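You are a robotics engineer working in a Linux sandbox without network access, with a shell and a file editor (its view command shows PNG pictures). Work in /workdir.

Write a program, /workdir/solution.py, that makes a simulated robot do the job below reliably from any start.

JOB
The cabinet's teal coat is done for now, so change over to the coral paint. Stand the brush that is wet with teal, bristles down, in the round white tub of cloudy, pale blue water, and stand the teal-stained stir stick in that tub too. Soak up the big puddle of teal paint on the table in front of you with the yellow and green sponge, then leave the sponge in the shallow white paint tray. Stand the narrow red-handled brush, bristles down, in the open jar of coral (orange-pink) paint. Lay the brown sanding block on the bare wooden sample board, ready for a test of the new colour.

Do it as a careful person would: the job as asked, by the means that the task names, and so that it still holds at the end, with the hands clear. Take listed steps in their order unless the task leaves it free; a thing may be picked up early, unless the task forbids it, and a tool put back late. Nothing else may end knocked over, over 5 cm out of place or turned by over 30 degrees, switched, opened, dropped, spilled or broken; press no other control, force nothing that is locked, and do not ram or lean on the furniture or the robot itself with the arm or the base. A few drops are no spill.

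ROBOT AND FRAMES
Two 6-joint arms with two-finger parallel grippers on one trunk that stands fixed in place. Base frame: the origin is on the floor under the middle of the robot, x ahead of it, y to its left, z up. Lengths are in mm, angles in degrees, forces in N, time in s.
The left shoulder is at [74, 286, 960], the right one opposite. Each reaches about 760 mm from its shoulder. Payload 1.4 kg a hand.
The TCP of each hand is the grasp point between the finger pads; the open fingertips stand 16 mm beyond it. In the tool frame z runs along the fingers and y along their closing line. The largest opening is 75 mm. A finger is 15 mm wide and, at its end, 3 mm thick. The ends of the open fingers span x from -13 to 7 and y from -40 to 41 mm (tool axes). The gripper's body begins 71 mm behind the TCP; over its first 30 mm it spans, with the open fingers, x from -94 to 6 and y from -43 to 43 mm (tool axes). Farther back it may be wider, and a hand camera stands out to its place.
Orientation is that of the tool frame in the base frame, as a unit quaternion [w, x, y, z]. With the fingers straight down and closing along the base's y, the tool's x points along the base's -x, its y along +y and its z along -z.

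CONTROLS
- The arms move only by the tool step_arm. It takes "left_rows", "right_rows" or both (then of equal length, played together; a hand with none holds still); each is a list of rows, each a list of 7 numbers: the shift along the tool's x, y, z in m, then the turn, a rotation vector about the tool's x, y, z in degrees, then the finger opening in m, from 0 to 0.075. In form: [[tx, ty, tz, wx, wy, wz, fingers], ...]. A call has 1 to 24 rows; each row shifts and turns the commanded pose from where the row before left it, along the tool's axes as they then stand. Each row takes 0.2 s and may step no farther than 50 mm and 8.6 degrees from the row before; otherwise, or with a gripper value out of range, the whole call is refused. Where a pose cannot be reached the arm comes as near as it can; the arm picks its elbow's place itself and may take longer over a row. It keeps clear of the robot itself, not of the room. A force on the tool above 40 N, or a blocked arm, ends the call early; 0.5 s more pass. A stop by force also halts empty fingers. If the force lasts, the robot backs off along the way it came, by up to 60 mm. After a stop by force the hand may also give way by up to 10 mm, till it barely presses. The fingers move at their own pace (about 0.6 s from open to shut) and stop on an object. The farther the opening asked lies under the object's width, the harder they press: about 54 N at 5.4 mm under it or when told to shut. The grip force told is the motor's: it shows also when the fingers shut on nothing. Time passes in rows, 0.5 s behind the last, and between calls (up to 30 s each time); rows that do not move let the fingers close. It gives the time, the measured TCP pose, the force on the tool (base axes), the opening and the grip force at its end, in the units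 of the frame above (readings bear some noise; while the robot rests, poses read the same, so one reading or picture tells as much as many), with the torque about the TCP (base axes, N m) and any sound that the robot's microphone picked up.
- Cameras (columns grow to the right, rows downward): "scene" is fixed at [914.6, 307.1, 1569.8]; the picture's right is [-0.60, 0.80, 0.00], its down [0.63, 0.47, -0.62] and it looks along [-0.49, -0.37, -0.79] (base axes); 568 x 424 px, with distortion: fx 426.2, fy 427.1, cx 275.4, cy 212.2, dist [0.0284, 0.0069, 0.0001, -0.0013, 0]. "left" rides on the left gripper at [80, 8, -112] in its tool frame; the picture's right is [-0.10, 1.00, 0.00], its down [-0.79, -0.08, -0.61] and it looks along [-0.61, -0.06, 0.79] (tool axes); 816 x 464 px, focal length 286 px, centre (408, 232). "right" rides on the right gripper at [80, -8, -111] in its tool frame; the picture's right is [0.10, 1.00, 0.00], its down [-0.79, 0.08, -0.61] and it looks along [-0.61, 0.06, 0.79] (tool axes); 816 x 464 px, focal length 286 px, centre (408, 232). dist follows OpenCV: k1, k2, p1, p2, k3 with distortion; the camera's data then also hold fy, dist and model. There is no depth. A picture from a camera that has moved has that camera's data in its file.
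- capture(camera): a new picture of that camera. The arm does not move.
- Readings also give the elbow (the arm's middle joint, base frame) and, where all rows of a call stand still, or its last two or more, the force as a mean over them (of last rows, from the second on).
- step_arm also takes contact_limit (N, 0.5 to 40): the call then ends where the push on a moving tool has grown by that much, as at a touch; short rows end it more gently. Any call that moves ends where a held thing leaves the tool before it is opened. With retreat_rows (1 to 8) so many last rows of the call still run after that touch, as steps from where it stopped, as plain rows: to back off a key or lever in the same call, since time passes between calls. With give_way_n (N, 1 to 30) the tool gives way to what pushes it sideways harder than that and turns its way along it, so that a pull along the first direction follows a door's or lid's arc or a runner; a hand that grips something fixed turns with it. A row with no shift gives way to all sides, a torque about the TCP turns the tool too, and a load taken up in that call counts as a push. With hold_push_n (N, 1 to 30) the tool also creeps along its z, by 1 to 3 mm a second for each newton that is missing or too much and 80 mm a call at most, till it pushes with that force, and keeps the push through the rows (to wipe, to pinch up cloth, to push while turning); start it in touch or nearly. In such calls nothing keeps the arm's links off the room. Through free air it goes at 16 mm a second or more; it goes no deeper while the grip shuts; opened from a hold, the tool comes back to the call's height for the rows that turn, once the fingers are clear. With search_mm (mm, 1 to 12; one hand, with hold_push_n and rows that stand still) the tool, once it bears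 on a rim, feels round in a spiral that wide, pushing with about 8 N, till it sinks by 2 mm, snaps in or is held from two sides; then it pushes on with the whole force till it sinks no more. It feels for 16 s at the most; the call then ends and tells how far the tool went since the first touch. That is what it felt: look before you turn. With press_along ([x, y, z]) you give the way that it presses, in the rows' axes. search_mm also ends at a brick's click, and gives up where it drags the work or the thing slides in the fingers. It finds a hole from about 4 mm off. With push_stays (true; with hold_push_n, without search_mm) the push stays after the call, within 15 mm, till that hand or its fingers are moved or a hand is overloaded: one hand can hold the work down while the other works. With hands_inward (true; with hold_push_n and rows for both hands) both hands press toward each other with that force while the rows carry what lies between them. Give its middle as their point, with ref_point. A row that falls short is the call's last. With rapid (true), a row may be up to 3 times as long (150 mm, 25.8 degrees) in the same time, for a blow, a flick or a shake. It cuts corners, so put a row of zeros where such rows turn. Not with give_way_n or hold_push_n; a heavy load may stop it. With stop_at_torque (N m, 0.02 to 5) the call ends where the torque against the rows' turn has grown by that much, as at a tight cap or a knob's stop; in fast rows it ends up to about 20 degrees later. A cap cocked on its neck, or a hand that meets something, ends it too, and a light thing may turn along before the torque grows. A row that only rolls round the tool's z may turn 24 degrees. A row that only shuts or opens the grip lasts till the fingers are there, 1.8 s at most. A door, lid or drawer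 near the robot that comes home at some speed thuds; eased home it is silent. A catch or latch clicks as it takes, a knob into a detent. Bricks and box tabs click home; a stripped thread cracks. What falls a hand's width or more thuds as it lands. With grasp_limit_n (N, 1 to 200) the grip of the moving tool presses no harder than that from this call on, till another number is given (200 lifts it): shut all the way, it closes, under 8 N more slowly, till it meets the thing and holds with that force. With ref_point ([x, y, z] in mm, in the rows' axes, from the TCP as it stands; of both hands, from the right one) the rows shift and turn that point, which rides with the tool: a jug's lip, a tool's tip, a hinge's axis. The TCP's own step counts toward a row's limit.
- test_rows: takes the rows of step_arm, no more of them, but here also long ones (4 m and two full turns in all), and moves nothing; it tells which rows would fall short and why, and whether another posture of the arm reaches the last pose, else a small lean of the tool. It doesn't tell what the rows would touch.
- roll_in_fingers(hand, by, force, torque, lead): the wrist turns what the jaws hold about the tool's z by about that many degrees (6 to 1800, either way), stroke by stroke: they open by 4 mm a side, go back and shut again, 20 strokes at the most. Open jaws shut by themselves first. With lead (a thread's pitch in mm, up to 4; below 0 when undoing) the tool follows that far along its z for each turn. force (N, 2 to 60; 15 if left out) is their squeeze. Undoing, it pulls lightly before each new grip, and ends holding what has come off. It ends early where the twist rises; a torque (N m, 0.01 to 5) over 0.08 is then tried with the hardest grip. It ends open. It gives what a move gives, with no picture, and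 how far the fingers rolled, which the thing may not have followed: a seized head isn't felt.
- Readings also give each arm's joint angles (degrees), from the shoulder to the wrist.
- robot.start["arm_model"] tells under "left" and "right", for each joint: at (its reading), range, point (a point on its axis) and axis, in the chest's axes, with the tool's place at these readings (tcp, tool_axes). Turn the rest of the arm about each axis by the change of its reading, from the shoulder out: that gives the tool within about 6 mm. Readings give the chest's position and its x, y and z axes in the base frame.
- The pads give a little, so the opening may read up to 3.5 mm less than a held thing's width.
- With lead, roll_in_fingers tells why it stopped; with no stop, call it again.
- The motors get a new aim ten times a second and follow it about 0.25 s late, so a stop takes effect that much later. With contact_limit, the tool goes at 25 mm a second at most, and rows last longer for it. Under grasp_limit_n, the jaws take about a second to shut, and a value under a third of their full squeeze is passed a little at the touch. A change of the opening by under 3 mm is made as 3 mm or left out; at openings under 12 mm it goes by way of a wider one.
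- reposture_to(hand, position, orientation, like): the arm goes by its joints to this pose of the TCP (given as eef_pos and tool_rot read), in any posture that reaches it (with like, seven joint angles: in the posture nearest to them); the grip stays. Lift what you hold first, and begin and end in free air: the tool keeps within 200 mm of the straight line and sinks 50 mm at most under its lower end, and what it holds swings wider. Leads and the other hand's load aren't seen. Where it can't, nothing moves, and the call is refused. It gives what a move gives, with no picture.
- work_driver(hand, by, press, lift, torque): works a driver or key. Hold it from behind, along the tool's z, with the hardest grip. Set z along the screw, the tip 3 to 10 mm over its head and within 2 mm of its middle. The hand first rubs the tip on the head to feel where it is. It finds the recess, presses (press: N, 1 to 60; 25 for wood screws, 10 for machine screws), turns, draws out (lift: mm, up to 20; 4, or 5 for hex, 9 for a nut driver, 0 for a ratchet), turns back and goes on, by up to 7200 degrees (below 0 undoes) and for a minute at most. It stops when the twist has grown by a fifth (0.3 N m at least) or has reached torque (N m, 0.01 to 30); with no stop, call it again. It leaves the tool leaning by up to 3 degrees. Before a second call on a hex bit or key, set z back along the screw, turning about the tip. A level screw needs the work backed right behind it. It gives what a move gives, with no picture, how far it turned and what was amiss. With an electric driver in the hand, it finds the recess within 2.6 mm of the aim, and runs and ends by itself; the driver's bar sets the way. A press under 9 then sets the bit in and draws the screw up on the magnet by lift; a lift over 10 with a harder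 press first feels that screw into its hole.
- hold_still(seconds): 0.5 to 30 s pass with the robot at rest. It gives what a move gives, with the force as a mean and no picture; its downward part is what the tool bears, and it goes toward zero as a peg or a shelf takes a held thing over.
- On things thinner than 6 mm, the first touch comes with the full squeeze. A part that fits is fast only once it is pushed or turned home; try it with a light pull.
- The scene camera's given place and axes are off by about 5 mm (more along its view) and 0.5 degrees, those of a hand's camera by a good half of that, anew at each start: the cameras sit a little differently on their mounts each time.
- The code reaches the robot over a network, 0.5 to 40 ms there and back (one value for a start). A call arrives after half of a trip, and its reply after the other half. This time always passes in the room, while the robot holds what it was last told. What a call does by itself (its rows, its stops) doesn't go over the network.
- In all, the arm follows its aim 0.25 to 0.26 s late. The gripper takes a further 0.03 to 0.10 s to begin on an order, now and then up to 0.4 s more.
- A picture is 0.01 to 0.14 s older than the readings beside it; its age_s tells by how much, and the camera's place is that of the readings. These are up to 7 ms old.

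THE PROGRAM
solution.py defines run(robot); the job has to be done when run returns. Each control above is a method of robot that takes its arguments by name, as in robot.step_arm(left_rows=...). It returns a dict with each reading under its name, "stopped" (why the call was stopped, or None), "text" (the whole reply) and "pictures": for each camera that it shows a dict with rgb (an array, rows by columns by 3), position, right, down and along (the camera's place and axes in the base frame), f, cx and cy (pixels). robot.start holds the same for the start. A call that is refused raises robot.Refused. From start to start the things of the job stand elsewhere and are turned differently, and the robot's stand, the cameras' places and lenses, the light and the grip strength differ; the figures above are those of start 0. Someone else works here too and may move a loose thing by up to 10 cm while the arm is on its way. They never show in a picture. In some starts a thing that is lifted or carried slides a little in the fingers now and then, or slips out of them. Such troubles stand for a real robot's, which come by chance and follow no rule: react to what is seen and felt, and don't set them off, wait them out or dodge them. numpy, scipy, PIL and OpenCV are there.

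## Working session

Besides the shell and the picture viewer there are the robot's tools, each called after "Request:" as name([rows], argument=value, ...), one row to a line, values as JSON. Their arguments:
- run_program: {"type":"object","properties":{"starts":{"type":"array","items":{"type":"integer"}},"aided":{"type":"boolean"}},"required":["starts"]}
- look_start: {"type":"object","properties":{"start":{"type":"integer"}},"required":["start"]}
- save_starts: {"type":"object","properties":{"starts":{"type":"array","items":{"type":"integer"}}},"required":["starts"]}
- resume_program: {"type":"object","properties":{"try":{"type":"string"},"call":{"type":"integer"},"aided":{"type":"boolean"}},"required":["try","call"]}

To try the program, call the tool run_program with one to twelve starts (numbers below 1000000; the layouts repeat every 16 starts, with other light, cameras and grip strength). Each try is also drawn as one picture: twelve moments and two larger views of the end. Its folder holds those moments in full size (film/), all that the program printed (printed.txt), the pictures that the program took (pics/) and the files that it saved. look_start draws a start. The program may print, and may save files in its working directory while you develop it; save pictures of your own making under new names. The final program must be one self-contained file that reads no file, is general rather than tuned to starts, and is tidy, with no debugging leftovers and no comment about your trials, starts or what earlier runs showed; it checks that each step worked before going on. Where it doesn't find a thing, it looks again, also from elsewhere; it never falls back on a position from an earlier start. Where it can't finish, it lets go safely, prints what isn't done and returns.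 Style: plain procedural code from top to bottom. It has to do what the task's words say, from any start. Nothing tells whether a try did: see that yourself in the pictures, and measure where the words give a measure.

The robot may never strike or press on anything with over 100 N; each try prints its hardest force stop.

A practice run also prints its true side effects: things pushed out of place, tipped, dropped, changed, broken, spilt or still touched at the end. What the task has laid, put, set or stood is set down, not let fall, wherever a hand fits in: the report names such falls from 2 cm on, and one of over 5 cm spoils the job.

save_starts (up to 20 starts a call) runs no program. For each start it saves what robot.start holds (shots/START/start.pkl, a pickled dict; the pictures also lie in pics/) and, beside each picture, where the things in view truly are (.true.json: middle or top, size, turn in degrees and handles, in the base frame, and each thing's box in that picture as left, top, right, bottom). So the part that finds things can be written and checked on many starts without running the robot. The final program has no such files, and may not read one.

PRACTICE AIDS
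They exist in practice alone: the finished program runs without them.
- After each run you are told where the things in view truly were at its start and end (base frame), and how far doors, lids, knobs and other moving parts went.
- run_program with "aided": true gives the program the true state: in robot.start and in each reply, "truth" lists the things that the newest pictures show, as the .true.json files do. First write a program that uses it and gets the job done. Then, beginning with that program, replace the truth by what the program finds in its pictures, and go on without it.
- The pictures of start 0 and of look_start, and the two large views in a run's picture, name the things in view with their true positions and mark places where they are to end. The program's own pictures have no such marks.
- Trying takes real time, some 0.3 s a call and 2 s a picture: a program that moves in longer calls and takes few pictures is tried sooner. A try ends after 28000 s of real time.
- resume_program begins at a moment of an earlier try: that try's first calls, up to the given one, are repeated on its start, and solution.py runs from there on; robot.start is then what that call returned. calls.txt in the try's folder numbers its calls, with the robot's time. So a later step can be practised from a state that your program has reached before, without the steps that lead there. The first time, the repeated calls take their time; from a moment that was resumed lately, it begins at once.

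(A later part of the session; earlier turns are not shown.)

```bash
cd /workdir; ls; wc -l src/*.py; cat dev/a.txt | head -50; ls runs | tail; ps aux | grep python | head
```

```text
dev
pics
runs
shots
solution.py
src
start0
  129 src/a_base.py
  103 src/b_models.py
  348 src/c_vision.py
  286 src/d_world.py
  276 src/e_plan.py
  176 src/f_motion.py
  310 src/g_task.py
 1628 total
0 6.3s mean [-7.3 -4.2  0.1] maxdev [1.7 2.6 0.2] s: r: l:corr0.30/0.6
1 6.4s mean [-4.8  3.  -0.3] maxdev [1.9 3.1 0.8] s: r:corr0.54/0.8 l:
2 5.5s mean [-4.1  8.3  0.1] maxdev [3.1 5.2 0.3] s: r: l:
3 7.9s mean [2.1 3.3 0.1] maxdev [1.6 2.8 0.6] s: r: l:
4 6.1s mean [-3.3  3.8  0. ] maxdev [1.3 2.5 0.5] s: r: l:
5 5.9s mean [7.9 3.1 0.2] maxdev [2.4 2.4 0.9] s: r: l:
6 6.4s mean [-1.1  3.4 -0.4] maxdev [4.6 3.1 0.7] s: r: l:
7 5.8s mean [-1.6  2.  -0.1] maxdev [0.9 2.3 0.4] s: r: l:
8 5.5s mean [-1.2  6.9  0.3] maxdev [2.9 2.9 0.6] s: r: l:
9 5.6s mean [ 3.3 -5.3 -0.3] maxdev [3.  2.7 0.7] s: r: l:
10 5.5s mean [ 7.   8.8 -0.1] maxdev [1.2 1.9 0.6] s: r: l:
11 6.7s mean [0.9 7.1 0.3] maxdev [2.  4.  0.6] s: r: l:
12 6.0s mean [-8.   4.2  0.2] maxdev [1.3 3.4 0.5] s: r: l:
13 5.4s mean [ 1.3  6.2 -0. ] maxdev [1.5 2.3 0.7] s: r: l:
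14 5.4s mean [-1.7  3.9 -0.2] maxdev [2.7 2.2 0.8] s: r: l:
15 5.5s mean [-0.6  1.1 -0.3] maxdev [2.3 2.  0.3] s: r: l:
008_start9
009_start1
009_start10
010_start0
010_start1
010_start10
010_start14
011_start0
012_start0
013_start0
agent     4680  0.0  0.0   4320  2668 ?        S    03:16   0:00 grep python
```

```bash
cd /workdir; cat src/a_base.py src/b_models.py
```

```text
"""Change over from teal to coral paint.

Lengths are in mm and angles in degrees. A pose is a pair (position, rotation matrix).
Shape models of the things are fitted to the edges in every picture. The same fit keeps a
running estimate of the errors of the cameras and of the arms' joint readings.
"""
import itertools

import cv2
import numpy as np
from scipy.spatial.transform import Rotation

TABLE = 720.0
X, Y, Z = np.eye(3)
SIDE = {"left": 1.0, "right": -1.0}


# ---------------------------------------------------------------- geometry

def turn(axis, degrees):
    return cv2.Rodrigues(np.asarray(axis, float) * np.radians(degrees))[0]


def turn_vector(R):
    return np.degrees(Rotation.from_matrix(R).as_rotvec())


def unit(v):
    return v / np.maximum(np.linalg.norm(v, axis=-1, keepdims=True), 1e-9)


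def heading(degrees):
    angle = np.radians(degrees)
    return np.stack([np.cos(angle), np.sin(angle), 0 * angle], -1)


def bearing(v):
    return np.degrees(np.arctan2(v[1], v[0]))


def chain(a, b):
    return a[0] + a[1] @ b[0], a[1] @ b[1]


def inverse(a):
    return -a[1].T @ a[0], a[1].T


def carry(pose, points):
    return np.asarray(points, float) @ pose[1].T + pose[0]


def shifted(pose, by):
    return pose[0] + by, pose[1]


def nudged(pose, six):
    """The pose, shifted and turned along its own axes."""
    return chain(pose, (six[:3], turn(six[3:], 1.0)))


def apart(a, b):
    """Distance and angle between two poses."""
    return np.array([np.linalg.norm(a[0] - b[0]), np.linalg.norm(turn_vector(a[1].T @ b[1]))])


def between(a, b, share):
    return a[0] + share * (b[0] - a[0]), a[1] @ turn(turn_vector(a[1].T @ b[1]), share)


def lying(place, height=0.0):
    """The pose of a thing that lies flat at (x, y, yaw)."""
    return np.array([place[0], place[1], TABLE + height]), turn(Z, place[2])


# ---------------------------------------------------------------- the arms

# the elbow stays somewhat bent, since a straight arm is hard to steer
JOINT_LOW = np.array([-145.0, -88.0, -59.0, -88.0, -88.0, -118.0])
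JOINT_HIGH = np.array([145.0, 118.0, 85.0, 88.0, 88.0, 118.0])
TOOL_AXES = np.array([[0.0, 0.0, 1.0], [0.0, 1.0, 0.0], [-1.0, 0.0, 0.0]])
WRIST_TO_TCP = np.array([44.0, 0.0, 166.3])


def other_hand(hand):
    return "left" if hand == "right" else "right"


def arm_base(hand):
    return np.array([60.0, 300.0 * SIDE[hand], 960.0])


def arm_links(hand, q):
    """Shoulder, elbow, two wrist points and TCP, and the tool's rotation."""
    points, R = [arm_base(hand)], turn(Z, q[0])
    for pitch, link in zip((0.0, *q[1:4]), ([20, 0, 0], [0, 0, 264], [245, 0, 60], [74, 0, 0])):
        R = R @ turn(Y, pitch)
        points.append(points[-1] + R @ link)
    R = R @ turn(Z, q[4]) @ turn(X, q[5]) @ TOOL_AXES
    return np.array(points[1:] + [points[-1] + R @ WRIST_TO_TCP]), R


def forward(hand, q):
    points, R = arm_links(hand, q)
    return points[-1], R


def joints_for(hand, pose, least_elbow=-90.0):
    """The joint angles that give this tool pose, or come nearest to it where the arm is too short."""
    wrist = pose[0] - pose[1] @ WRIST_TO_TCP - arm_base(hand)
    swing = bearing(wrist)
    R = turn(Z, -swing) @ pose[1]
    yaw = np.degrees(np.arcsin(np.clip(R[1, 2], -1, 1)))
    pitch = bearing([R[0, 2], -R[2, 2]])
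    rest = turn(Z, -yaw) @ turn(Y, -pitch) @ R @ TOOL_AXES.T
    out = np.hypot(*wrist[:2]) - 20 - 74 * np.cos(np.radians(pitch))
    up = wrist[2] + 74 * np.sin(np.radians(pitch))
    upper, fore, straight = 264.0, 252.24, -76.24
    bend = np.degrees(np.arccos(np.clip((out**2 + up**2 - upper**2 - fore**2) / (2 * upper * fore), -1, 1)))
    elbow = max(straight + bend, least_elbow)
    shoulder = 90 - bearing([out, up]) - bearing(upper * X + fore * heading(elbow - straight))
    return np.array([swing, shoulder, elbow, pitch - shoulder - elbow, yaw, bearing(rest[1:, 1])])


def read_pose(reply, hand):
    w, x, y, z = reply[hand + "_tool_rot"]
    return np.array(reply[hand + "_eef_pos"], float), Rotation.from_quat([x, y, z, w]).as_matrix()


# ---------------------------------------------------------------- shapes and colours of the things

WET, STICK, SPONGE, NARROW, BLOCK = "teal brush", "stir stick", "sponge", "red brush", "sanding block"
TUB, TRAY, JAR, BOARD = "tub", "tray", "coral jar", "sample board"
TOP = "table"
LONG, ROUND = (WET, STICK, NARROW), (TUB, JAR)

# hue, its tolerance, least and greatest saturation, with the table taken as white
PALETTE = {"pine": (66, 17, 0.10, 0.40), "wood": (69, 15, 0.19, 0.75), "cork": (62, 11, 0.36, 1.1),
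           "teal": (-144, 24, 0.27, 9.0), "water": (-150, 30, 0.07, 0.36), "green": (158, 24, 0.17, 9.0),
           "yellow": (82, 14, 0.45, 9.0), "red": (32, 11, 0.22, 9.0), "coral": (47, 11, 0.22, 1.1)}


def rounded(length, width, radius):
    """A rectangle with round corners, anticlockwise."""
    corners = ((1, 1), (-1, 1), (-1, -1), (1, -1))
    return np.array([np.multiply(sign, (length / 2 - radius, width / 2 - radius)) + radius * heading(a)[:2]
                     for k, sign in enumerate(corners) for a in np.linspace(90 * k, 90 * k + 90, 10)])


def circle(radius):
    return rounded(2 * radius, 2 * radius, radius)


def mirrored(*profile):
    """An outline from pairs of (place along the thing, half width), anticlockwise."""
    half = np.array(profile, float)
    return np.vstack([half * [1, -1], half[::-1]])


# length, width, height; x runs toward the bristles or the painted end
SIZE = {WET: (228, 42, 14), SPONGE: (92, 62, 32), BLOCK: (110, 62, 30), BOARD: (180, 100, 14), NARROW: (228, 22, 11),
        TUB: (114, 114, 100), JAR: (78, 78, 68), TRAY: (142, 126, 20), STICK: (200, 18, 4)}
# colour, outline, and the heights of its lower and its upper edge; the long things are rounded between the two
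PIECES = {
    WET: [("pine", mirrored((-114, 1), (-111, 5), (-105, 8.5), (-95, 11.5), (-80, 13.2), (-70, 13.5), (-50, 12),
                            (-30, 9.5), (-15, 8), (-5, 8.5), (2, 11.5), (8, 16), (14, 18), (32, 18)), 1.5, 13),
          ("wood", mirrored((64, 17.5), (85, 19)), 3, 12.5), ("teal", mirrored((85, 19), (112, 20.5)), 4, 12)],
    NARROW: [("red", mirrored((-114, 1), (-111, 4.5), (-100, 7.5), (-80, 9.2), (-70, 9.2), (-50, 8), (-30, 7),
                              (-15, 7.3), (0, 8.6), (31, 9)), 1, 10.5),
             ("wood", mirrored((64, 9.3), (113, 11.5)), 2.5, 9.5)],
    STICK: [("wood", mirrored((-100, 9), (40, 9)), 0, 4), ("teal", mirrored((40, 9), (100, 9)), 0, 4)],
    SPONGE: [("green", rounded(94, 64, 7), None, 30), ("yellow", rounded(94, 64, 7), 2, None)],
    BLOCK: [("cork", rounded(109, 61, 4), 3, 27)],
    BOARD: [("wood", rounded(180, 100, 1), 1.5, 14)],
    TRAY: [("white", rounded(142, 126, 13), 17, 19)],
    TUB: [("rim", circle(57), 100, 100), ("water", circle(51), None, 66)],
    JAR: [("coral", circle(37.5), None, 67), ("coral", circle(38), 2, None)]}
THINGS = list(SIZE)
# inner radius at the floor and at the rim, and height of the floor
VESSEL = {TUB: (46.0, 54.0, 3.0), JAR: (34.0, 34.0, 4.0)}
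YAW_RANGE = {WET: 360, STICK: 360, NARROW: 360, SPONGE: 180, BLOCK: 180, BOARD: 180, TRAY: 180, TUB: 1, JAR: 1}


def outline_samples(name):
    """Points round each piece: place, outward normal, the two heights, and colour."""
    rows, colours = [], []
    for colour, outline, near, far in PIECES[name]:
        loop = np.vstack([outline, outline[:1]])
        way = np.r_[0, np.cumsum(np.linalg.norm(np.diff(loop, axis=0), axis=1))]
        at = np.arange(2.5, way[-1] - 1, 4.5)
        before, point, after = (np.c_[np.interp(at + d, way, loop[:, 0]), np.interp(at + d, way, loop[:, 1])]
                                for d in (-1, 0, 1))
        for p, t in zip(point, unit(after - before)):
            joint = name in LONG and abs(t[1]) > 0.9 and abs(p[0]) < 95
            heights = (far, far) if joint else (near, far)
            rows.append([*p, t[1], -t[0], *(np.nan if h is None else h for h in heights)])
            colours.append(colour)
    return np.array(rows), np.array(colours)


OUTLINES = {name: outline_samples(name) for name in THINGS}


def middle_of(name, pose):
    return carry(pose, SIZE[name][2] / 2 * Z)


def tip_of(name, pose):
    return carry(pose, [SIZE[name][0] / 2, 0, SIZE[name][2] / 2])


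def leaning(name, tip, angles):
    """The pose, or poses, of a long thing that stands on its tip; the angles are direction, lean and spin."""
    R = Rotation.from_euler("ZYX", np.add(angles, [0, 90, 0]), degrees=True).as_matrix()
    return tip - R @ [SIZE[name][0] / 2, 0, SIZE[name][2] / 2], R


def distance_to(name, pose, points):
    """How far the points are from a thing; tub, jar and tray count as their walls."""
    length, width, height = SIZE[name]
    local = (points - pose[0]) @ pose[1]
    if name in ROUND:
        aside = np.hypot(local[:, 0], local[:, 1]) - length / 2
    else:
        if name == WET:
            width = np.interp(local[:, 0], (-5, 14), (27, width))
        beyond = np.c_[np.abs(local[:, 0]) - length / 2, np.abs(local[:, 1]) - width / 2]
        aside = np.linalg.norm(np.maximum(beyond, 0), axis=1) + np.minimum(beyond.max(1), 0)
    if name in (*ROUND, TRAY):
        aside = np.abs(aside + 3) - 3
    over = np.abs(local[:, 2] - height / 2) - height / 2
    return np.hypot(np.maximum(aside, 0), np.maximum(over, 0)) + np.minimum(np.maximum(aside, over), 0)
```

```bash
cd /workdir; cat src/c_vision.py
```

```text
# ---------------------------------------------------------------- pictures

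def given_camera(picture):
    axes = np.array([picture["right"], picture["down"], picture["along"]], float).T
    return np.array(picture["position"], float), Rotation.from_matrix(axes).as_matrix()


def project(view, camera, points):
    local = (points - camera[0]) @ camera[1]
    u = np.clip(local[..., :2] / np.maximum(local[..., 2:], 1e-3), -3, 3)
    if view["dist"].any():
        k1, k2, p1, p2, k3 = view["dist"]
        x, y = u[..., 0], u[..., 1]
        r = np.minimum(x * x + y * y, 1.2)
        gain = 1 + r * (k1 + r * (k2 + r * k3))
        u = np.stack([x * gain + 2 * p1 * x * y + p2 * (r + 2 * x * x),
                      y * gain + p1 * (r + 2 * y * y) + 2 * p2 * x * y], -1)
    return u * view["focal"] + view["centre"]


def sample(image, pixels):
    """The image's values at these pixels, zero outside it."""
    grid = pixels.reshape(-1, pixels.shape[-2], 2).astype(np.float32)
    return cv2.remap(image, grid, None, cv2.INTER_LINEAR).reshape(pixels.shape[:-1] + image.shape[2:])


def table_grid(xs, ys, height=0.0):
    return np.dstack([*np.meshgrid(xs, ys), np.full((len(ys), len(xs)), TABLE + height)])


def ramp(value, at, width):
    return np.clip((value - at) / width + 0.5, 0, 1)


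def prepare(picture, camera):
    """Balances the picture on the grey table and works out its colour maps."""
    view = {"focal": np.array([picture["f"], picture.get("fy", picture["f"])]),
            "centre": np.array([picture["cx"], picture["cy"]]) - 0.5,
            "dist": np.array(picture.get("dist", np.zeros(5)), float)}
    rgb = cv2.GaussianBlur(np.asarray(picture["rgb"], np.float32), (0, 0), 0.7)
    grey = sample(rgb, project(view, camera, table_grid(np.arange(340, 860, 7), np.arange(-460, 460, 7))))
    grey = grey[grey.min(-1) > 90]
    if len(grey) < 100:
        grey = rgb[rgb.min(-1) >= np.median(rgb.min(-1))]
    white = np.ones(3)
    for limit in (0.25, 0.12, 0.06):
        tint = np.ptp(grey / white, axis=1) / (grey / white).mean(1)
        white = np.median(grey[tint <= max(limit, np.percentile(tint, 20))], axis=0)
    r, g, b = cv2.split(rgb / white.astype(np.float32))
    light = (r + g + b) / 3
    view["levels"] = np.dstack([light, 0.866 * (r - g), (r + g) / 2 - b])
    hue = np.degrees(np.arctan2(view["levels"][..., 2], view["levels"][..., 1]))
    strength = np.hypot(view["levels"][..., 1], view["levels"][..., 2]) / (light + 0.02)
    burnt = ramp(rgb[..., 0], 250, 6)
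    for colour, (middle, tolerance, least, most) in PALETTE.items():
        off = (hue - middle + 180) % 360 - 180
        off = np.maximum(-off, off - 14 * burnt)
        view[colour] = (ramp(-off, -tolerance, 8) * ramp(strength, least, 0.06) * ramp(-strength, -most, 0.1)
                        * ramp(light, 0.16, 0.08))
    view["grey"] = ramp(-strength, -0.11, 0.06)
    view["open"] = np.float32(light > 0.14)
    return view


def blank(view, camera, balls):
    """Marks these balls (x, y, z, radius) as blocking the view."""
    depths = (balls[:, :3] - camera[0]) @ camera[1][:, 2]
    for pixel, radius, depth in zip(project(view, camera, balls[:, :3]), balls[:, 3], depths):
        if depth > 40:
            cv2.circle(view["open"], pixel.astype(int).tolist(), int(radius * view["focal"][0] / depth), 0, -1)


# ---------------------------------------------------------------- coarse search

CELL = 3.0
TEMPLATES = {}


def layers(name):
    """What a thing looks like from above: colour map, height, weight, outline, band, and rim around it."""
    if name == TRAY:
        return [("bright", 18, 1.0, PIECES[TRAY][0][1], 6, 1), ("grey", 10, 0.4, PIECES[TRAY][0][1], 99, None)]
    if name == TUB:
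        return [("edge", 100, 0.8, circle(58), 5, 4), ("water", 72, 0.6, circle(48), 99, 12),
                ("grey", 100, 0.2, circle(56), 8, None)]
    if name == JAR:
        return [("coral", 62, 1.0, circle(35), 99, 14), ("coral", 30, 0.5, circle(38), 99, 22)]
    if name == SPONGE:
        return [("green", 29, 1.0, PIECES[SPONGE][0][1], 99, 3)]
    rim = 2 + SIZE[name][2] / 3
    found = [(colour, (near + far) / 2, 1.0 if k else 2.0, outline, 99, rim)
             for k, (colour, outline, near, far) in enumerate(PIECES[name])]
    if name in (WET, NARROW):
        found.append(("grey", 9, 0.5, mirrored((36, 6), (60, 6)), 99, None))
    return found


def templates(name):
    """One stack of correlation kernels for each yaw."""
    if name not in TEMPLATES:
        half = int(np.hypot(*SIZE[name][:2]) / 2 + 30)
        kernels, total = [], sum(layer[2] for layer in layers(name))
        for _, _, weight, outline, band, rim in layers(name):
            mask = cv2.fillPoly(np.zeros((2 * half + 1,) * 2, np.uint8), [np.int32(np.round(outline + half))], 1)
            inside = (mask > 0) & (cv2.distanceTransform(mask, cv2.DIST_L2, 5) <= band)
            kernel = inside / inside.sum()
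            if rim is not None:
                away = cv2.distanceTransform(1 - mask, cv2.DIST_L2, 5)
                around = (away > rim) & (away <= rim + 7)
                kernel = kernel - around / around.sum()
            kernels.append(cv2.blur(np.float32(kernel * weight / total * CELL**2), (3, 3)))
        cells = int(half / CELL)
        TEMPLATES[name] = []
        for yaw in np.arange(0, YAW_RANGE[name], 4.0 if YAW_RANGE[name] == 360 else 7.5):
            R = turn(Z, yaw)[:2, :2] / CELL
            move = np.c_[R, cells - R @ [half, half]]
            TEMPLATES[name].append((yaw, cv2.warpAffine(np.dstack(kernels), move, (2 * cells + 1,) * 2)))
    return TEMPLATES[name]


def from_above(view, camera, colour, grid):
    pixels = project(view, camera, grid)
    if colour not in ("bright", "edge"):
        return sample(view[colour], pixels)
    light = np.log(sample(view["levels"], pixels)[..., 0] + 0.05)
    usable = cv2.erode(sample(view["open"], pixels), np.ones((3, 3)))
    if colour == "edge":
        return np.minimum(cv2.morphologyEx(light, cv2.MORPH_GRADIENT, np.ones((3, 3))) / 0.2, 1) * usable
    return np.clip((light - cv2.medianBlur(cv2.GaussianBlur(light, (0, 0), 2.5), 5)) / 0.12, -0.6, 0.6) * usable


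def lying_suspects(view, camera, name, region, height):
    """The best poses, as (score, pose), for a thing that lies flat within the region (x0, x1, y0, y1)."""
    stacks = templates(name)
    margin = stacks[0][1].shape[0] // 2 * CELL
    xs, ys = (np.arange(low - margin, high + margin + CELL, CELL) for low, high in (region[:2], region[2:]))
    maps = np.dstack([from_above(view, camera, colour, table_grid(xs, ys, height + level))
                      for colour, level, *_ in layers(name)])
    scores = np.array([cv2.matchTemplate(np.float32(maps), stack, cv2.TM_CCORR) for _, stack in stacks])
    yaws, span, found = np.array([yaw for yaw, _ in stacks]), YAW_RANGE[name], []
    for _ in range(6 if name in (TRAY, STICK) else 3):
        k, row, column = np.unravel_index(scores.argmax(), scores.shape)
        found.append((scores.max(), lying([region[0] + column * CELL, region[2] + row * CELL, yaws[k]], height)))
        alike = np.abs((yaws - yaws[k] + span / 2) % span - span / 2) < 35
        scores[alike, max(row - 8, 0):row + 9, max(column - 8, 0):column + 9] = -9
    return found


def likeliest(shots, name, trials, above):
    """Those of the trial poses, as (score, pose), at which a long thing's colours show best above that height."""
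    rows, colours = (a[::2] for a in OUTLINES[name])
    matches, counts = 0, 0
    for colour in sorted(set(colours)):
        edge = rows[colours == colour]
        inner, outer = (trials[0][:, None] + np.c_[edge[:, :2] + out * edge[:, 2:4], edge[:, 4:].mean(1)]
                        @ trials[1].transpose(0, 2, 1) for out in (-min(SIZE[name][1] / 4, 6), 7))
        for view, camera in shots:
            pixels, image = project(view, camera, inner), cv2.GaussianBlur(view[colour], (0, 0), 1.0)
            counted = (inner[..., 2] > above) & (sample(view["open"], pixels) > 0.5)
            contrast = sample(image, pixels) - 0.5 * sample(image, project(view, camera, outer))
            matches, counts = matches + (np.maximum(contrast, 0) * counted).sum(1), counts + counted.sum(1)
    scores, found = matches / (0.6 * counts + 0.15 * len(rows) * len(shots)), []
    ends = trials[0] - trials[1][:, :, 0] * SIZE[name][0] / 2
    for _ in range(4):
        k = scores.argmax()
        found.append((scores[k], (trials[0][k], trials[1][k])))
        scores[np.linalg.norm(ends - ends[k], axis=1) < 14] = 0
    return found


# ---------------------------------------------------------------- fitting shapes to edges

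def silhouette(name, pose, camera):
    """A thing's visible edge points and their normals in its own frame, and their colours."""
    rows, colours = OUTLINES[name]
    eye = pose[1].T @ (camera[0] - pose[0])
    outward = np.c_[rows[:, 2:4], np.zeros(len(rows))]
    if name in LONG:
        points, radii = np.c_[rows[:, :2], rows[:, 4:].mean(1)], (rows[:, 5:] - rows[:, 4:5]) / 2
        sight = (eye - points) * np.where(eye[2] > points[:, 2:], 1, -1)
        normals = unit(sight[:, 2:] * outward - np.outer((sight * outward).sum(1) * radii[:, 0].astype(bool), Z))
        return points + radii * (normals - outward), normals, colours
    facing = (unit(eye[:2] - rows[:, :2]) * rows[:, 2:4]).sum(1)
    heights = np.where((facing > 0) == (eye[2] > 0), rows[:, 4], rows[:, 5])
    keep = np.isfinite(heights)
    if name in ROUND:
        at_rim = rows[:, :2] + (eye[:2] - rows[:, :2]) * ((SIZE[name][2] - heights) / (eye[2] - heights))[:, None]
        keep &= (np.abs(facing) > 0.4) | (colours == "rim")
        keep &= (np.linalg.norm(at_rim, axis=1) < 52) | (colours != "water")
    return np.c_[rows[:, :2], heights][keep], outward[keep], colours[keep]


def hidden(points, camera, poses, name):
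    """Which points lie behind one of the other things, or in line with a handle that might be taken for them."""
    covered = np.zeros(len(points), bool)
    for other, pose in poses.items():
        if other not in (name, TRAY) and (other not in LONG or pose[0][2] > TABLE + 20):
            length, width, height = np.minimum(SIZE[other], (300, 28 if other in LONG else 300, 300))
            local, eye = carry(inverse(pose), points), carry(inverse(pose), camera[0])
            for level in np.linspace(0.25, 1, 4) * height:
                share = (level - local[:, 2]) / (eye[2] - local[:, 2] + 1e-6)
                cut = (local + share[:, None] * (eye - local))[:, :2] / [length / 2 + 2, width / 2 + 2]
                within = np.linalg.norm(cut, ord=2 if YAW_RANGE[other] == 1 else np.inf, axis=1) < 1
                covered |= within & (share > (-1 if name in LONG and other in LONG else 0)) & (share < 1)
    return covered


def find_edges(view, camera, name, poses, reach):
    """Searches across a thing's outline for its edges.

    Gives the points (own frame), their normals in the picture, where along these the edges
    lie, which edges were found, and which points are in plain view."""
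    pose = poses[name]
    points, normals, colours = silhouette(name, pose, camera)
    pixels, along, outward = (project(view, camera, carry(pose, p))
                              for p in (points, points + np.cross(Z, normals), points + normals))
    across = unit((along - pixels)[:, ::-1] * [1, -1])
    across *= np.sign(((outward - pixels) * across).sum(1))[:, None]
    steps = np.arange(-reach - 1.5, reach + 1.6, 0.5)
    line = pixels[:, None] + steps[None, :, None] * across[:, None]
    levels = sample(view["levels"], line)
    tint = np.array([heading(PALETTE[c][0])[:2] if c in PALETTE else (0, 0) for c in colours])
    plain = np.isin(colours, ("white", "rim"))
    signal = np.where(plain[:, None], levels[..., 0], (levels[..., 1:] * tint[:, None]).sum(-1))
    drop = (signal[:, :-4] - signal[:, 4:]) / np.clip(levels[..., 0].max(1, keepdims=True) / 0.8, 0.5, 1)
    drop[colours == "rim"] = np.abs(drop[colours == "rim"])
    for colour in set(colours) & set(PALETTE):
        drop[colours == colour] *= 0.3 + 0.7 * sample(view[colour], line[colours == colour])[:, :-4]
    clear = sample(view["open"], line) > 0.99
    drop *= clear[:, :-4] & clear[:, 4:]
    peak = (np.minimum(drop, 0.1 + 0.3 * drop) * np.exp(-0.7 * (steps[2:-2] / (reach + 0.5))**2)).argmax(1)
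    k, i = np.clip(peak, 1, drop.shape[1] - 2), np.arange(len(points))
    bend = np.minimum(drop[i, k - 1] - 2 * drop[i, k] + drop[i, k + 1], -1e-6)
    offset = steps[k + 2] + np.clip(0.25 * (drop[i, k - 1] - drop[i, k + 1]) / bend, -0.75, 0.75)
    middle = len(steps) // 2
    visible = clear[:, middle - 3] & clear[:, middle + 3] & ~hidden(carry(pose, points), camera, poses, name)
    if name in LONG:
        visible &= np.abs(unit(carry(inverse(pose), camera[0]) - points)[:, 0]) < 0.92
    if name == TUB and WET in poses and (np.abs(tip_of(WET, poses[WET]) - pose[0]) < (55, 55, 66)).all():
        visible &= colours != "water"
    found = visible & (peak == k) & (drop[i, k] > np.where(colours == "water", 0.025, 0.035))
    return points, across, (pixels * across).sum(1) + offset, found, visible


def agreement(shots, name, poses):
    """The share of the visible outline that lies on edges, and how much of it the shots show in all."""
    agreeing, seen, share = 0, 0, 0
    for view, camera in shots:
        distance = np.linalg.norm(poses[name][0] - camera[0])
        slack = max(1.3, (2.8 if name == TUB else 1.8) * view["focal"][0] / distance)
        points, across, edges, found, visible = find_edges(view, camera, name, poses, np.ceil(slack) + 2)
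        off = np.abs(edges - (project(view, camera, carry(poses[name], points)) * across).sum(1))
        agreeing, seen, share = agreeing + (found & (off < slack)).sum(), seen + visible.sum(), share + visible.mean()
    return agreeing / max(seen, 12), share


def fit(arrange, names, mean, spread, free, reaches, start=None):
    """Fits parameters with a Gaussian prior to the edges of the named things. Gives the new mean and covariance.

    arrange(parameters) gives the shots, as (view, camera), and the poses of the things; only the parameters listed
    in free act on them. Each round has one reach for each shot: how many pixels away an edge may be."""
    now, result = np.array(mean if start is None else start, float), spread
    for reach in reaches:
        shots, poses = arrange(now)
        pairs = list(itertools.product(range(len(shots)), names))
        edges = [find_edges(*shots[k], name, poses, reach[k]) for k, name in pairs]
        across, target, found = (np.concatenate([e[part] for e in edges]) for part in (1, 2, 3))
        slack = np.concatenate([np.full(len(e[0]), max(reach[k] / 3, 1)) for (k, _), e in zip(pairs, edges)])

        def predicted(parameters):
            eyes, placed = arrange(parameters)
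            pixels = [project(*eyes[k], carry(placed[name], e[0])) for (k, name), e in zip(pairs, edges)]
            return (np.vstack(pixels) * across).sum(1)

        here, slope = predicted(now), np.zeros((len(target), len(now)))
        for k in free:
            slope[:, k] = (predicted(now + 0.01 * (np.arange(len(now)) == k)) - here) / 0.01
        residual, step = target - here + slope @ (now - mean), now - mean
        for softness in (2.0, 1.0, 0.7, 0.7):
            weight = found / (1 + ((residual - slope @ step) / (softness * slack))**2) / 2.0**2
            result = np.linalg.solve(np.eye(len(now)) + spread @ (slope.T * weight) @ slope, spread)
            step = result @ (slope.T @ (weight * residual))
        now = mean + step
    return now, (result + result.T) / 2


def fit_alone(shots, name, pose, others, deviations):
    """Fits one thing, starting at the pose. Gives agreement, visible share and pose."""
    def arrange(six):
        return shots, {**others, name: nudged(pose, six)}

    scales = [view["focal"][0] / np.linalg.norm(pose[0] - camera[0]) for view, camera in shots]
    reaches = np.clip(np.round(np.outer((11, 7, 4, 2), scales)), 2, 24)
    six, _ = fit(arrange, [name], np.zeros(6), np.diag(deviations**2), np.flatnonzero(deviations), reaches)
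    return *agreement(shots, name, arrange(six)[1]), nudged(pose, six)


# ---------------------------------------------------------------- following a thing between the fingers

def texture(view, blur):
    """The details of a picture at one scale, much the same in any light."""
    light = view["levels"][..., :1] + 0.05
    image = np.dstack([0.5 * np.log(light), view["levels"][..., 1:] / light])
    return np.tanh((cv2.GaussianBlur(image, (0, 0), blur) - cv2.GaussianBlur(image, (0, 0), 3 * blur)) / 0.08)


def face_points(name, eye):
    """Points on the top of a thing, and on the end of it that faces the eye."""
    (length, width, height), edge = SIZE[name], OUTLINES[name][0]
    edge = edge[edge[:, 1] > 0]
    edge = edge[np.argsort(edge[:, 0])]
    along = np.arange(1 - length / 2, length / 2, 1.5)
    if name in LONG:
        half = np.interp(along, edge[:, 0], edge[:, 1])
        return np.vstack([np.c_[along, share * half, np.full(len(along), height * (1 - share**2 / 3))]
                          for share in np.linspace(-0.95, 0.95, 9)])
    profile = [(x, height) for x in along] + [(np.sign(eye[0]) * length / 2, z) for z in np.arange(0, height, 1.0)]
    return np.array([(x, y, z) for x, z in profile for y in np.linspace(-0.35, 0.35, 9) * width])


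def slid(points, slides):
    """The points, shifted along the tool's x and z and swung about its y, for each of the slides."""
    R = Rotation.from_rotvec(np.outer(np.radians(slides[:, 2]), Y)).as_matrix()
    return (points + (np.outer(slides[:, 0], X) + np.outer(slides[:, 1], Z))[:, None]) @ R.transpose(0, 2, 1)


def track(first_view, view, camera, points, last, random):
    """The slide that best carries the first picture's texture at these points to the new one, and how well it does."""
    pixels = project(view, camera, points)
    inside = (pixels[:, 1] > 6) & (pixels[:, 1] < 318)
    points, pixels = points[inside], pixels[inside]
    scales = [(sample(texture(first_view, blur), pixels), texture(view, blur), stride)
              for blur, stride in ((5, 5), (3, 4), (2, 2), (1.3, 2), (1.3, 2))]
    best = (-1, last)
    for deviations, count in (((1.5, 1.5, 1.5), 300), ((7, 5, 8), 2500), ((14, 8, 30), 8000)):
        centre, spread = last, np.diag(np.square(deviations))
        for before, image, stride in scales:
            slides = np.vstack([last, random.multivariate_normal(centre, spread, count)])
            now = sample(image, project(view, camera, slid(points[::stride], slides))).reshape(len(slides), -1)
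            before = before[::stride].ravel()
            scores = now @ before / np.sqrt(np.maximum((now**2).sum(1), 0.5 * before @ before) * (before @ before))
            scores -= 0.03 * np.log1p((((slides - last) / [4, 3, 4])**2).sum(1))
            elite = slides[np.argsort(-scores)[:20]]
            centre, spread, count = elite[0], np.cov(elite.T) + 0.1 * np.eye(3), 400
        best = max(best, (scores.max(), centre), key=lambda option: option[0])
        if best[0] > 0.7:
            break
    return best
```

```bash
cd /workdir; cat src/d_world.py
```

```text
# ---------------------------------------------------------------- the running estimate

PARTS = {"scene": [8, 8, 8, 0.5, 0.5, 0.5], **{name: [0] * 6 for name in THINGS}}
for _hand in SIDE:
    PARTS[_hand, "offsets"] = [1.0, 2.0, 1.5, 2.5, 2.0, 2.5]
    PARTS[_hand, "play"] = [0.15, 0.2, 0.25, 0.3, 0.3, 0.3]
    PARTS[_hand, "sag"] = [0.7, 0.7, 0.7]
    PARTS[_hand, "mount"] = [0.8, 0.8, 0.8, 0.35, 0.35, 0.35]
ENDS = np.cumsum([len(deviations) for deviations in PARTS.values()])
SLOT = {part: np.arange(end - len(PARTS[part]), end) for part, end in zip(PARTS, ENDS)}
# how loosely a thing's pose is known at first, along its own axes
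FLAT = np.array([12.0, 12.0, 0.0, 0.0, 0.0, 8.0])
STANDING = np.array([2.5, 4.0, 3.0, 20.0, 2.5, 4.0])
IN_HAND = np.array([2.5, 0.7, 2.0, 2.0, 1.5, 1.5])
# the outline of one wide open finger in the tool frame, as the hand's camera sees it
FINGER = np.array([[-30, 37.5, -22], [-14.5, 37.5, 0.5], [-7.5, 37.5, 9], [-1, 37.5, 13], [3.5, 37.8, 13],
                   [3.6, 40.3, 16], [4, 42.2, 11], [4, 43.2, 5.5], [4, 45.7, -7], [4, 51, -21], [4, 57, -35]])


def new_world(robot):
    start = robot.start
    world = {"robot": robot, "reply": start, "random": np.random.default_rng(1), "mean": np.zeros(ENDS[-1]),
             "spread": np.diag(np.concatenate(list(PARTS.values())) ** 2.0), "anchor": {}, "where": {},
             "scene": given_camera(start["pictures"]["scene"]), "shots": [], "puddle": np.zeros((0, 3)),
             "soaked": False}
    for hand in SIDE:
        mount = chain(inverse(read_pose(start, hand)), given_camera(start["pictures"][hand]))
        world[hand] = {"aim": read_pose(start, hand), "grip": 75.0, "lead": np.zeros(6),
                       "mount": mount_from_fingers(start["pictures"][hand], mount)}
    return world


def mount_from_fingers(picture, mount):
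    """The camera's pose on the hand, shifted until the open fingers appear where they should."""
    view = prepare(picture, given_camera(picture))
    points, normals = [], []
    for side in (1, -1):
        line = np.vstack([np.linspace(a, b, int(np.linalg.norm(b - a) / 2) + 2) for a, b in zip(FINGER, FINGER[1:])])
        line = line * [1, side, 1]
        pixels = project(view, mount, line)
        points.append(line)
        normals.append(unit(np.gradient(pixels, axis=0)[:, ::-1]) * [side, -side])
    points, normals = np.vstack(points), np.vstack(normals)
    bright = np.minimum(view["levels"][..., 0] + np.hypot(view["levels"][..., 1], view["levels"][..., 2]), 0.7)
    shift = np.zeros(3)
    for step, gap in ((2.0, 3.5), (0.7, 2.0), (0.25, 1.5)):
        trials = shift + step * np.array(list(itertools.product(range(-4, 5), repeat=3)))
        pixels = project(view, mount, points - trials[:, None])
        contrast = (sample(bright, pixels + gap * normals) - sample(bright, pixels - gap * normals)).mean(1)
        shift = trials[(contrast - 0.0004 * (trials**2).sum(1)).argmax()]
    return shifted(mount, shift)


def fade(world, part, keep, deviations):
    """Keeps only a share of what is known about one part, and adds new doubt."""
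    slot = SLOT[part]
    world["mean"][slot] *= keep
    world["spread"][slot, :] *= keep
    world["spread"][:, slot] *= keep
    world["spread"][slot, slot] += np.square(deviations)


def looseness(name, where):
    return (IN_HAND if where in SIDE else STANDING if where in ROUND else FLAT) * [1, 1, 1, 1, 1, name not in ROUND]


def note(world, name, where, pose):
    """Notes a thing at this pose: on the table, in or on another thing, or in a hand."""
    world["where"][name], world["anchor"][name] = where, chain(inverse(frame_of(world, where)), pose)
    fade(world, name, 0.0, looseness(name, where))


def forget(world, name):
    world["where"].pop(name, None)


def held_by(world, hand):
    return next((name for name, where in world["where"].items() if where == hand), None)


def joint_errors(hand, q, state):
    """How far the joints truly are from their readings q."""
    points, _ = arm_links(hand, q)
    out = (points - points[0]) @ heading(q[0])
    levers = [(out[1] + 2 * out[3]) / 1000 - 0.9, (out[3] - out[1]) / 250 - 1.0, (out[4] - out[2]) / 200 - 0.4]
    return state[SLOT[hand, "offsets"]] + state[SLOT[hand, "play"]] + np.r_[0, state[SLOT[hand, "sag"]] * levers, 0, 0]


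def true_joints(world, hand, state=None):
    q = joints_for(hand, read_pose(world["reply"], hand))
    return q + joint_errors(hand, q, world["mean"] if state is None else state)


def true_tool(world, hand, state=None):
    return forward(hand, true_joints(world, hand, state))


def camera_pose(world, source, state):
    if source == "scene":
        return nudged(world["scene"], state[SLOT["scene"]])
    return nudged(chain(true_tool(world, source, state), world[source]["mount"]), state[SLOT[source, "mount"]])


def slots_of(*owners):
    return np.concatenate([SLOT[part] for part in PARTS if part in owners or part[0] in owners])


def frame_of(world, where, state=None):
    """The frame that a thing moves along with: that of its hand, of its vessel, or of the base."""
    if where in SIDE:
        return true_tool(world, where, state)
    return anchored(world, where, state) if where in ROUND else (np.zeros(3), np.eye(3))


def anchored(world, name, state=None):
    """A thing's pose in the frame that it moves along with."""
    return nudged(world["anchor"][name], (world["mean"] if state is None else state)[SLOT[name]])


def pose_of(world, name, state=None):
    return chain(frame_of(world, world["where"][name], state), anchored(world, name, state))


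def all_poses(world, state=None):
    return {name: pose_of(world, name, state) for name in world["where"]}


def rough_alignment(world, view, source, names):
    """A state, drawn from the estimate's spread, at which the things' colours fall where they should."""
    mean, slots = world["mean"], slots_of(source)
    camera, inner, outer, colours = camera_pose(world, source, mean), [], [], []
    for name in names:
        pose = pose_of(world, name)
        points, normals, tints = (a[::2] for a in silhouette(name, pose, camera))
        inner.append(carry(pose, points - min(SIZE[name][1] / 3.5, 8) * normals))
        outer.append(carry(pose, points + 8 * normals))
        colours.append(tints)
    points, colours = np.array([np.vstack(inner), np.vstack(outer)]), np.concatenate(colours)
    pixels = project(view, camera, points)
    slope = np.array([project(view, camera_pose(world, source, mean + 0.01 * (np.arange(len(mean)) == k)), points)
                      - pixels for k in slots]) / 0.01
    near = (np.abs(pixels - view["centre"]).max(0) < view["centre"] + 40).all(1)
    prior = world["spread"][np.ix_(slots, slots)]
    centre, spread, stiffness = np.zeros(len(slots)), 1.5 * prior, np.linalg.inv(prior)
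    for blur in (4.0, 3.0, 2.0, 1.5):
        draws = centre + world["random"].normal(size=(1200, len(slots))) @ np.linalg.cholesky(spread).T
        score = -0.15 * ((draws @ stiffness) * draws).sum(1)
        for colour in sorted(set(colours[near]) & set(PALETTE)):
            pick = near & (colours == colour)
            values = sample(cv2.GaussianBlur(view[colour], (0, 0), blur),
                            pixels[:, pick] + np.tensordot(draws, slope[:, :, pick], 1))
            score += np.maximum(values[:, 0] - values[:, 1], 0).sum(1)
        best = draws[np.argsort(-score)[:40]]
        centre, spread = best.mean(0), 1.3 * np.cov(best.T) + 0.002 * prior
    return mean + world["spread"][:, slots] @ stiffness @ centre


# ---------------------------------------------------------------- looking

WORK_AREA = (230, 880, -560, 500)
# corners of one shut finger and of the gripper's body, in the tool frame
FINGER_HULL = np.array([[4, 0, 17], [4, 4, 17], [4, 9, -7], [4, 28, -55], [4, 28, -71], [4, 0, -71], [-8, 0, 10],
                        [-30, 0, -22], [-94, 0, -66], [-94, 14, -66]])
BODY_HULL = np.array(list(itertools.product((8, -94), (-46, 46), (-65, -95))))


def view_of(world, source, picture):
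    """The prepared picture, with the arms blanked out."""
    camera = camera_pose(world, source, world["mean"])
    view = prepare(picture, camera)
    for hand in set(SIDE) - {source}:
        blank(view, camera, arm_balls(hand, true_joints(world, hand), world["reply"][hand + "_opening"]))
    if source == "scene":
        view["open"] *= view["levels"][..., 0] > 0.3
    else:
        finger = FINGER_HULL + world["reply"][source + "_opening"] / 2 * Y
        for corners in (finger, finger * [1, -1, 1], BODY_HULL):
            hull = cv2.convexHull(np.int32(project(view, world[source]["mount"], corners)))
            cv2.polylines(cv2.fillConvexPoly(view["open"], hull, 0), [hull], True, 0, 5)
    return view


def best_suspect(shots, name, suspects, others, deviations):
    """The pose of the suspect that fits the edges best, or None if none is convincing."""
    best, best_pose = 0.95, None
    for score, pose in suspects:
        agree, visible, pose = fit_alone(shots, name, pose, others, deviations)
        axis = carry(pose, np.outer(np.linspace(-0.3, 0.3, 7) * SIZE[name][0], X) + 2 * Z)
        overlap = np.mean(np.any([distance_to(other, at, axis) < 1 for other, at in others.items()] or [False], 0))
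        if score > 0.3 and agree > 0.45 and visible > 0.3 and score + agree - overlap > best:
            best, best_pose = score + agree - overlap, pose
    return best_pose


def search(shot, poses, name):
    """Searches for a lying thing round its noted place, or all over the table if it has none."""
    region, height = WORK_AREA, 0.0
    if name in poses:
        region, height = np.repeat(poses[name][0][:2], 2) + [-135, 135, -135, 135], poses[name][0][2] - TABLE
    others = {other: pose for other, pose in poses.items() if other != name}
    return best_suspect([shot], name, lying_suspects(*shot, name, region, height), others, 0.8 * looseness(name, TOP))


def standing_trials(world, name, vessel):
    """Random poses of a long thing that stands in the vessel and leans on its rim; brushes lean right across."""
    floor_radius, rim_radius, floor = VESSEL[vessel]
    tip_side, rim_side, out, rise, spin = world["random"].random((5, 12000 if name == STICK else 30000))
    tips = floor_radius * np.sqrt(out)[:, None] * heading(360 * tip_side) + np.outer(floor + 20 * rise**2, Z)
    ways = unit((rim_radius - 6) * heading(360 * rim_side) + SIZE[vessel][2] * Z - tips)
    leans = np.degrees(np.arccos(ways[:, 2]))
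    keep = (leans > (8 if name == STICK else 39)) & (leans < 52)
    return leaning(name, tips[keep] + anchored(world, vessel)[0], np.c_[bearing(ways.T), leans, 180 * spin][keep])


def search_standing(world, name):
    """Searches the recent shots for a thing in its vessel, and notes its pose. True if they show it."""
    vessel, others = world["where"][name], {other: pose for other, pose in all_poses(world).items() if other != name}
    shots = [({**view, "open": view["open"].copy()}, camera) for view, camera in world["shots"]]
    if name == STICK and world["where"].get(WET) == vessel:
        for shot in shots:
            blank(*shot, thing_balls(WET, others[WET]) + [0, 0, 0, 5])
    suspects = likeliest(shots, name, standing_trials(world, name, vessel), TABLE + SIZE[vessel][2])
    pose = best_suspect(shots, name, suspects, others, STANDING)
    if pose is not None:
        note(world, name, vessel, pose)
    return pose is not None


def follow_hold(world, hand, view):
    """Notes how far the held thing has slid and swung between the fingers. True if the picture shows it."""
    arm, name = world[hand], held_by(world, hand)
    first_view, first_hold = arm.setdefault("imprint", (view, world["anchor"][name]))
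    camera = nudged(arm["mount"], world["mean"][SLOT[hand, "mount"]])
    points = carry(first_hold, face_points(name, carry(inverse(first_hold), camera[0])))
    score, slide = track(first_view, view, camera, points, arm["slide"], world["random"])
    if score > 0.3:
        fade(world, name, 1.0, IN_HAND * min(np.linalg.norm(slide - arm["slide"]) / 10, 2))
        swing = turn(Y, slide[2])
        arm["slide"], world["anchor"][name] = slide, chain((swing @ [slide[0], 0, slide[1]], swing), first_hold)
    return score > 0.3


def look(world, source, wanted=(), picture=None):
    """Updates the estimate from one picture. Gives the names of the things that it shows at their noted places.

    It searches for wanted things that it doesn't show there; the scene camera also for others that have moved."""
    if picture is None:
        picture = world["robot"].capture(camera=source)["pictures"][source]
    view, where, seen = view_of(world, source, picture), world["where"], set()
    if source in SIDE and held_by(world, source) and follow_hold(world, source, view):
        seen.add(held_by(world, source))

    def arrange(state):
        return [(view, camera_pose(world, source, state))], all_poses(world, state)

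    def fitted(names, start, reaches):
        free = [k for k in slots_of(source, *names, *set(SIDE) & {where[name] for name in names})
                if world["spread"][k, k]]
        return fit(arrange, names, world["mean"], world["spread"], free, np.c_[reaches], start)

    def graded(state, least_agreement, least_visible):
        shots, poses = arrange(state)
        grades = {name: agreement(shots, name, poses) for name in poses if where[name] not in (source, *ROUND)}
        world["grades"] = grades
        return [name for name in grades if grades[name][0] >= least_agreement and grades[name][1] > least_visible]

    flat = [name for name in where if where[name] not in (*SIDE, *ROUND)]
    state = rough_alignment(world, view, source, flat) if flat else world["mean"].copy()
    names = graded(state, 0, 0.1)
    if names:
        state = fitted(names, state, [6, 4, 3, 2])[0]
    fair, plain = graded(state, 0.45, 0.15), graded(state, 0, 0.4) if source == "scene" else []
    for name in THINGS:
        if name in (*wanted, *plain) and name not in fair and where.get(name) not in (*SIDE, *ROUND):
            shots, poses = arrange(state)
            pose = search(shots[0], poses, name)
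            if pose is not None:
                note(world, name, where.get(name, TOP), pose)
                state[SLOT[name]] = 0
                world["shots"] = [] if name in ROUND else world["shots"]
    names = graded(state, 0.35, 0.1)
    if names:
        world["mean"], world["spread"] = fitted(names, state, [3, 2])
    world["shots"] = world["shots"][-4:] + arrange(world["mean"])[0]
    seen |= {name for name in wanted if where.get(name) in ROUND and search_standing(world, name)}
    return seen | set(graded(world["mean"], 0.45, 0.15))
```

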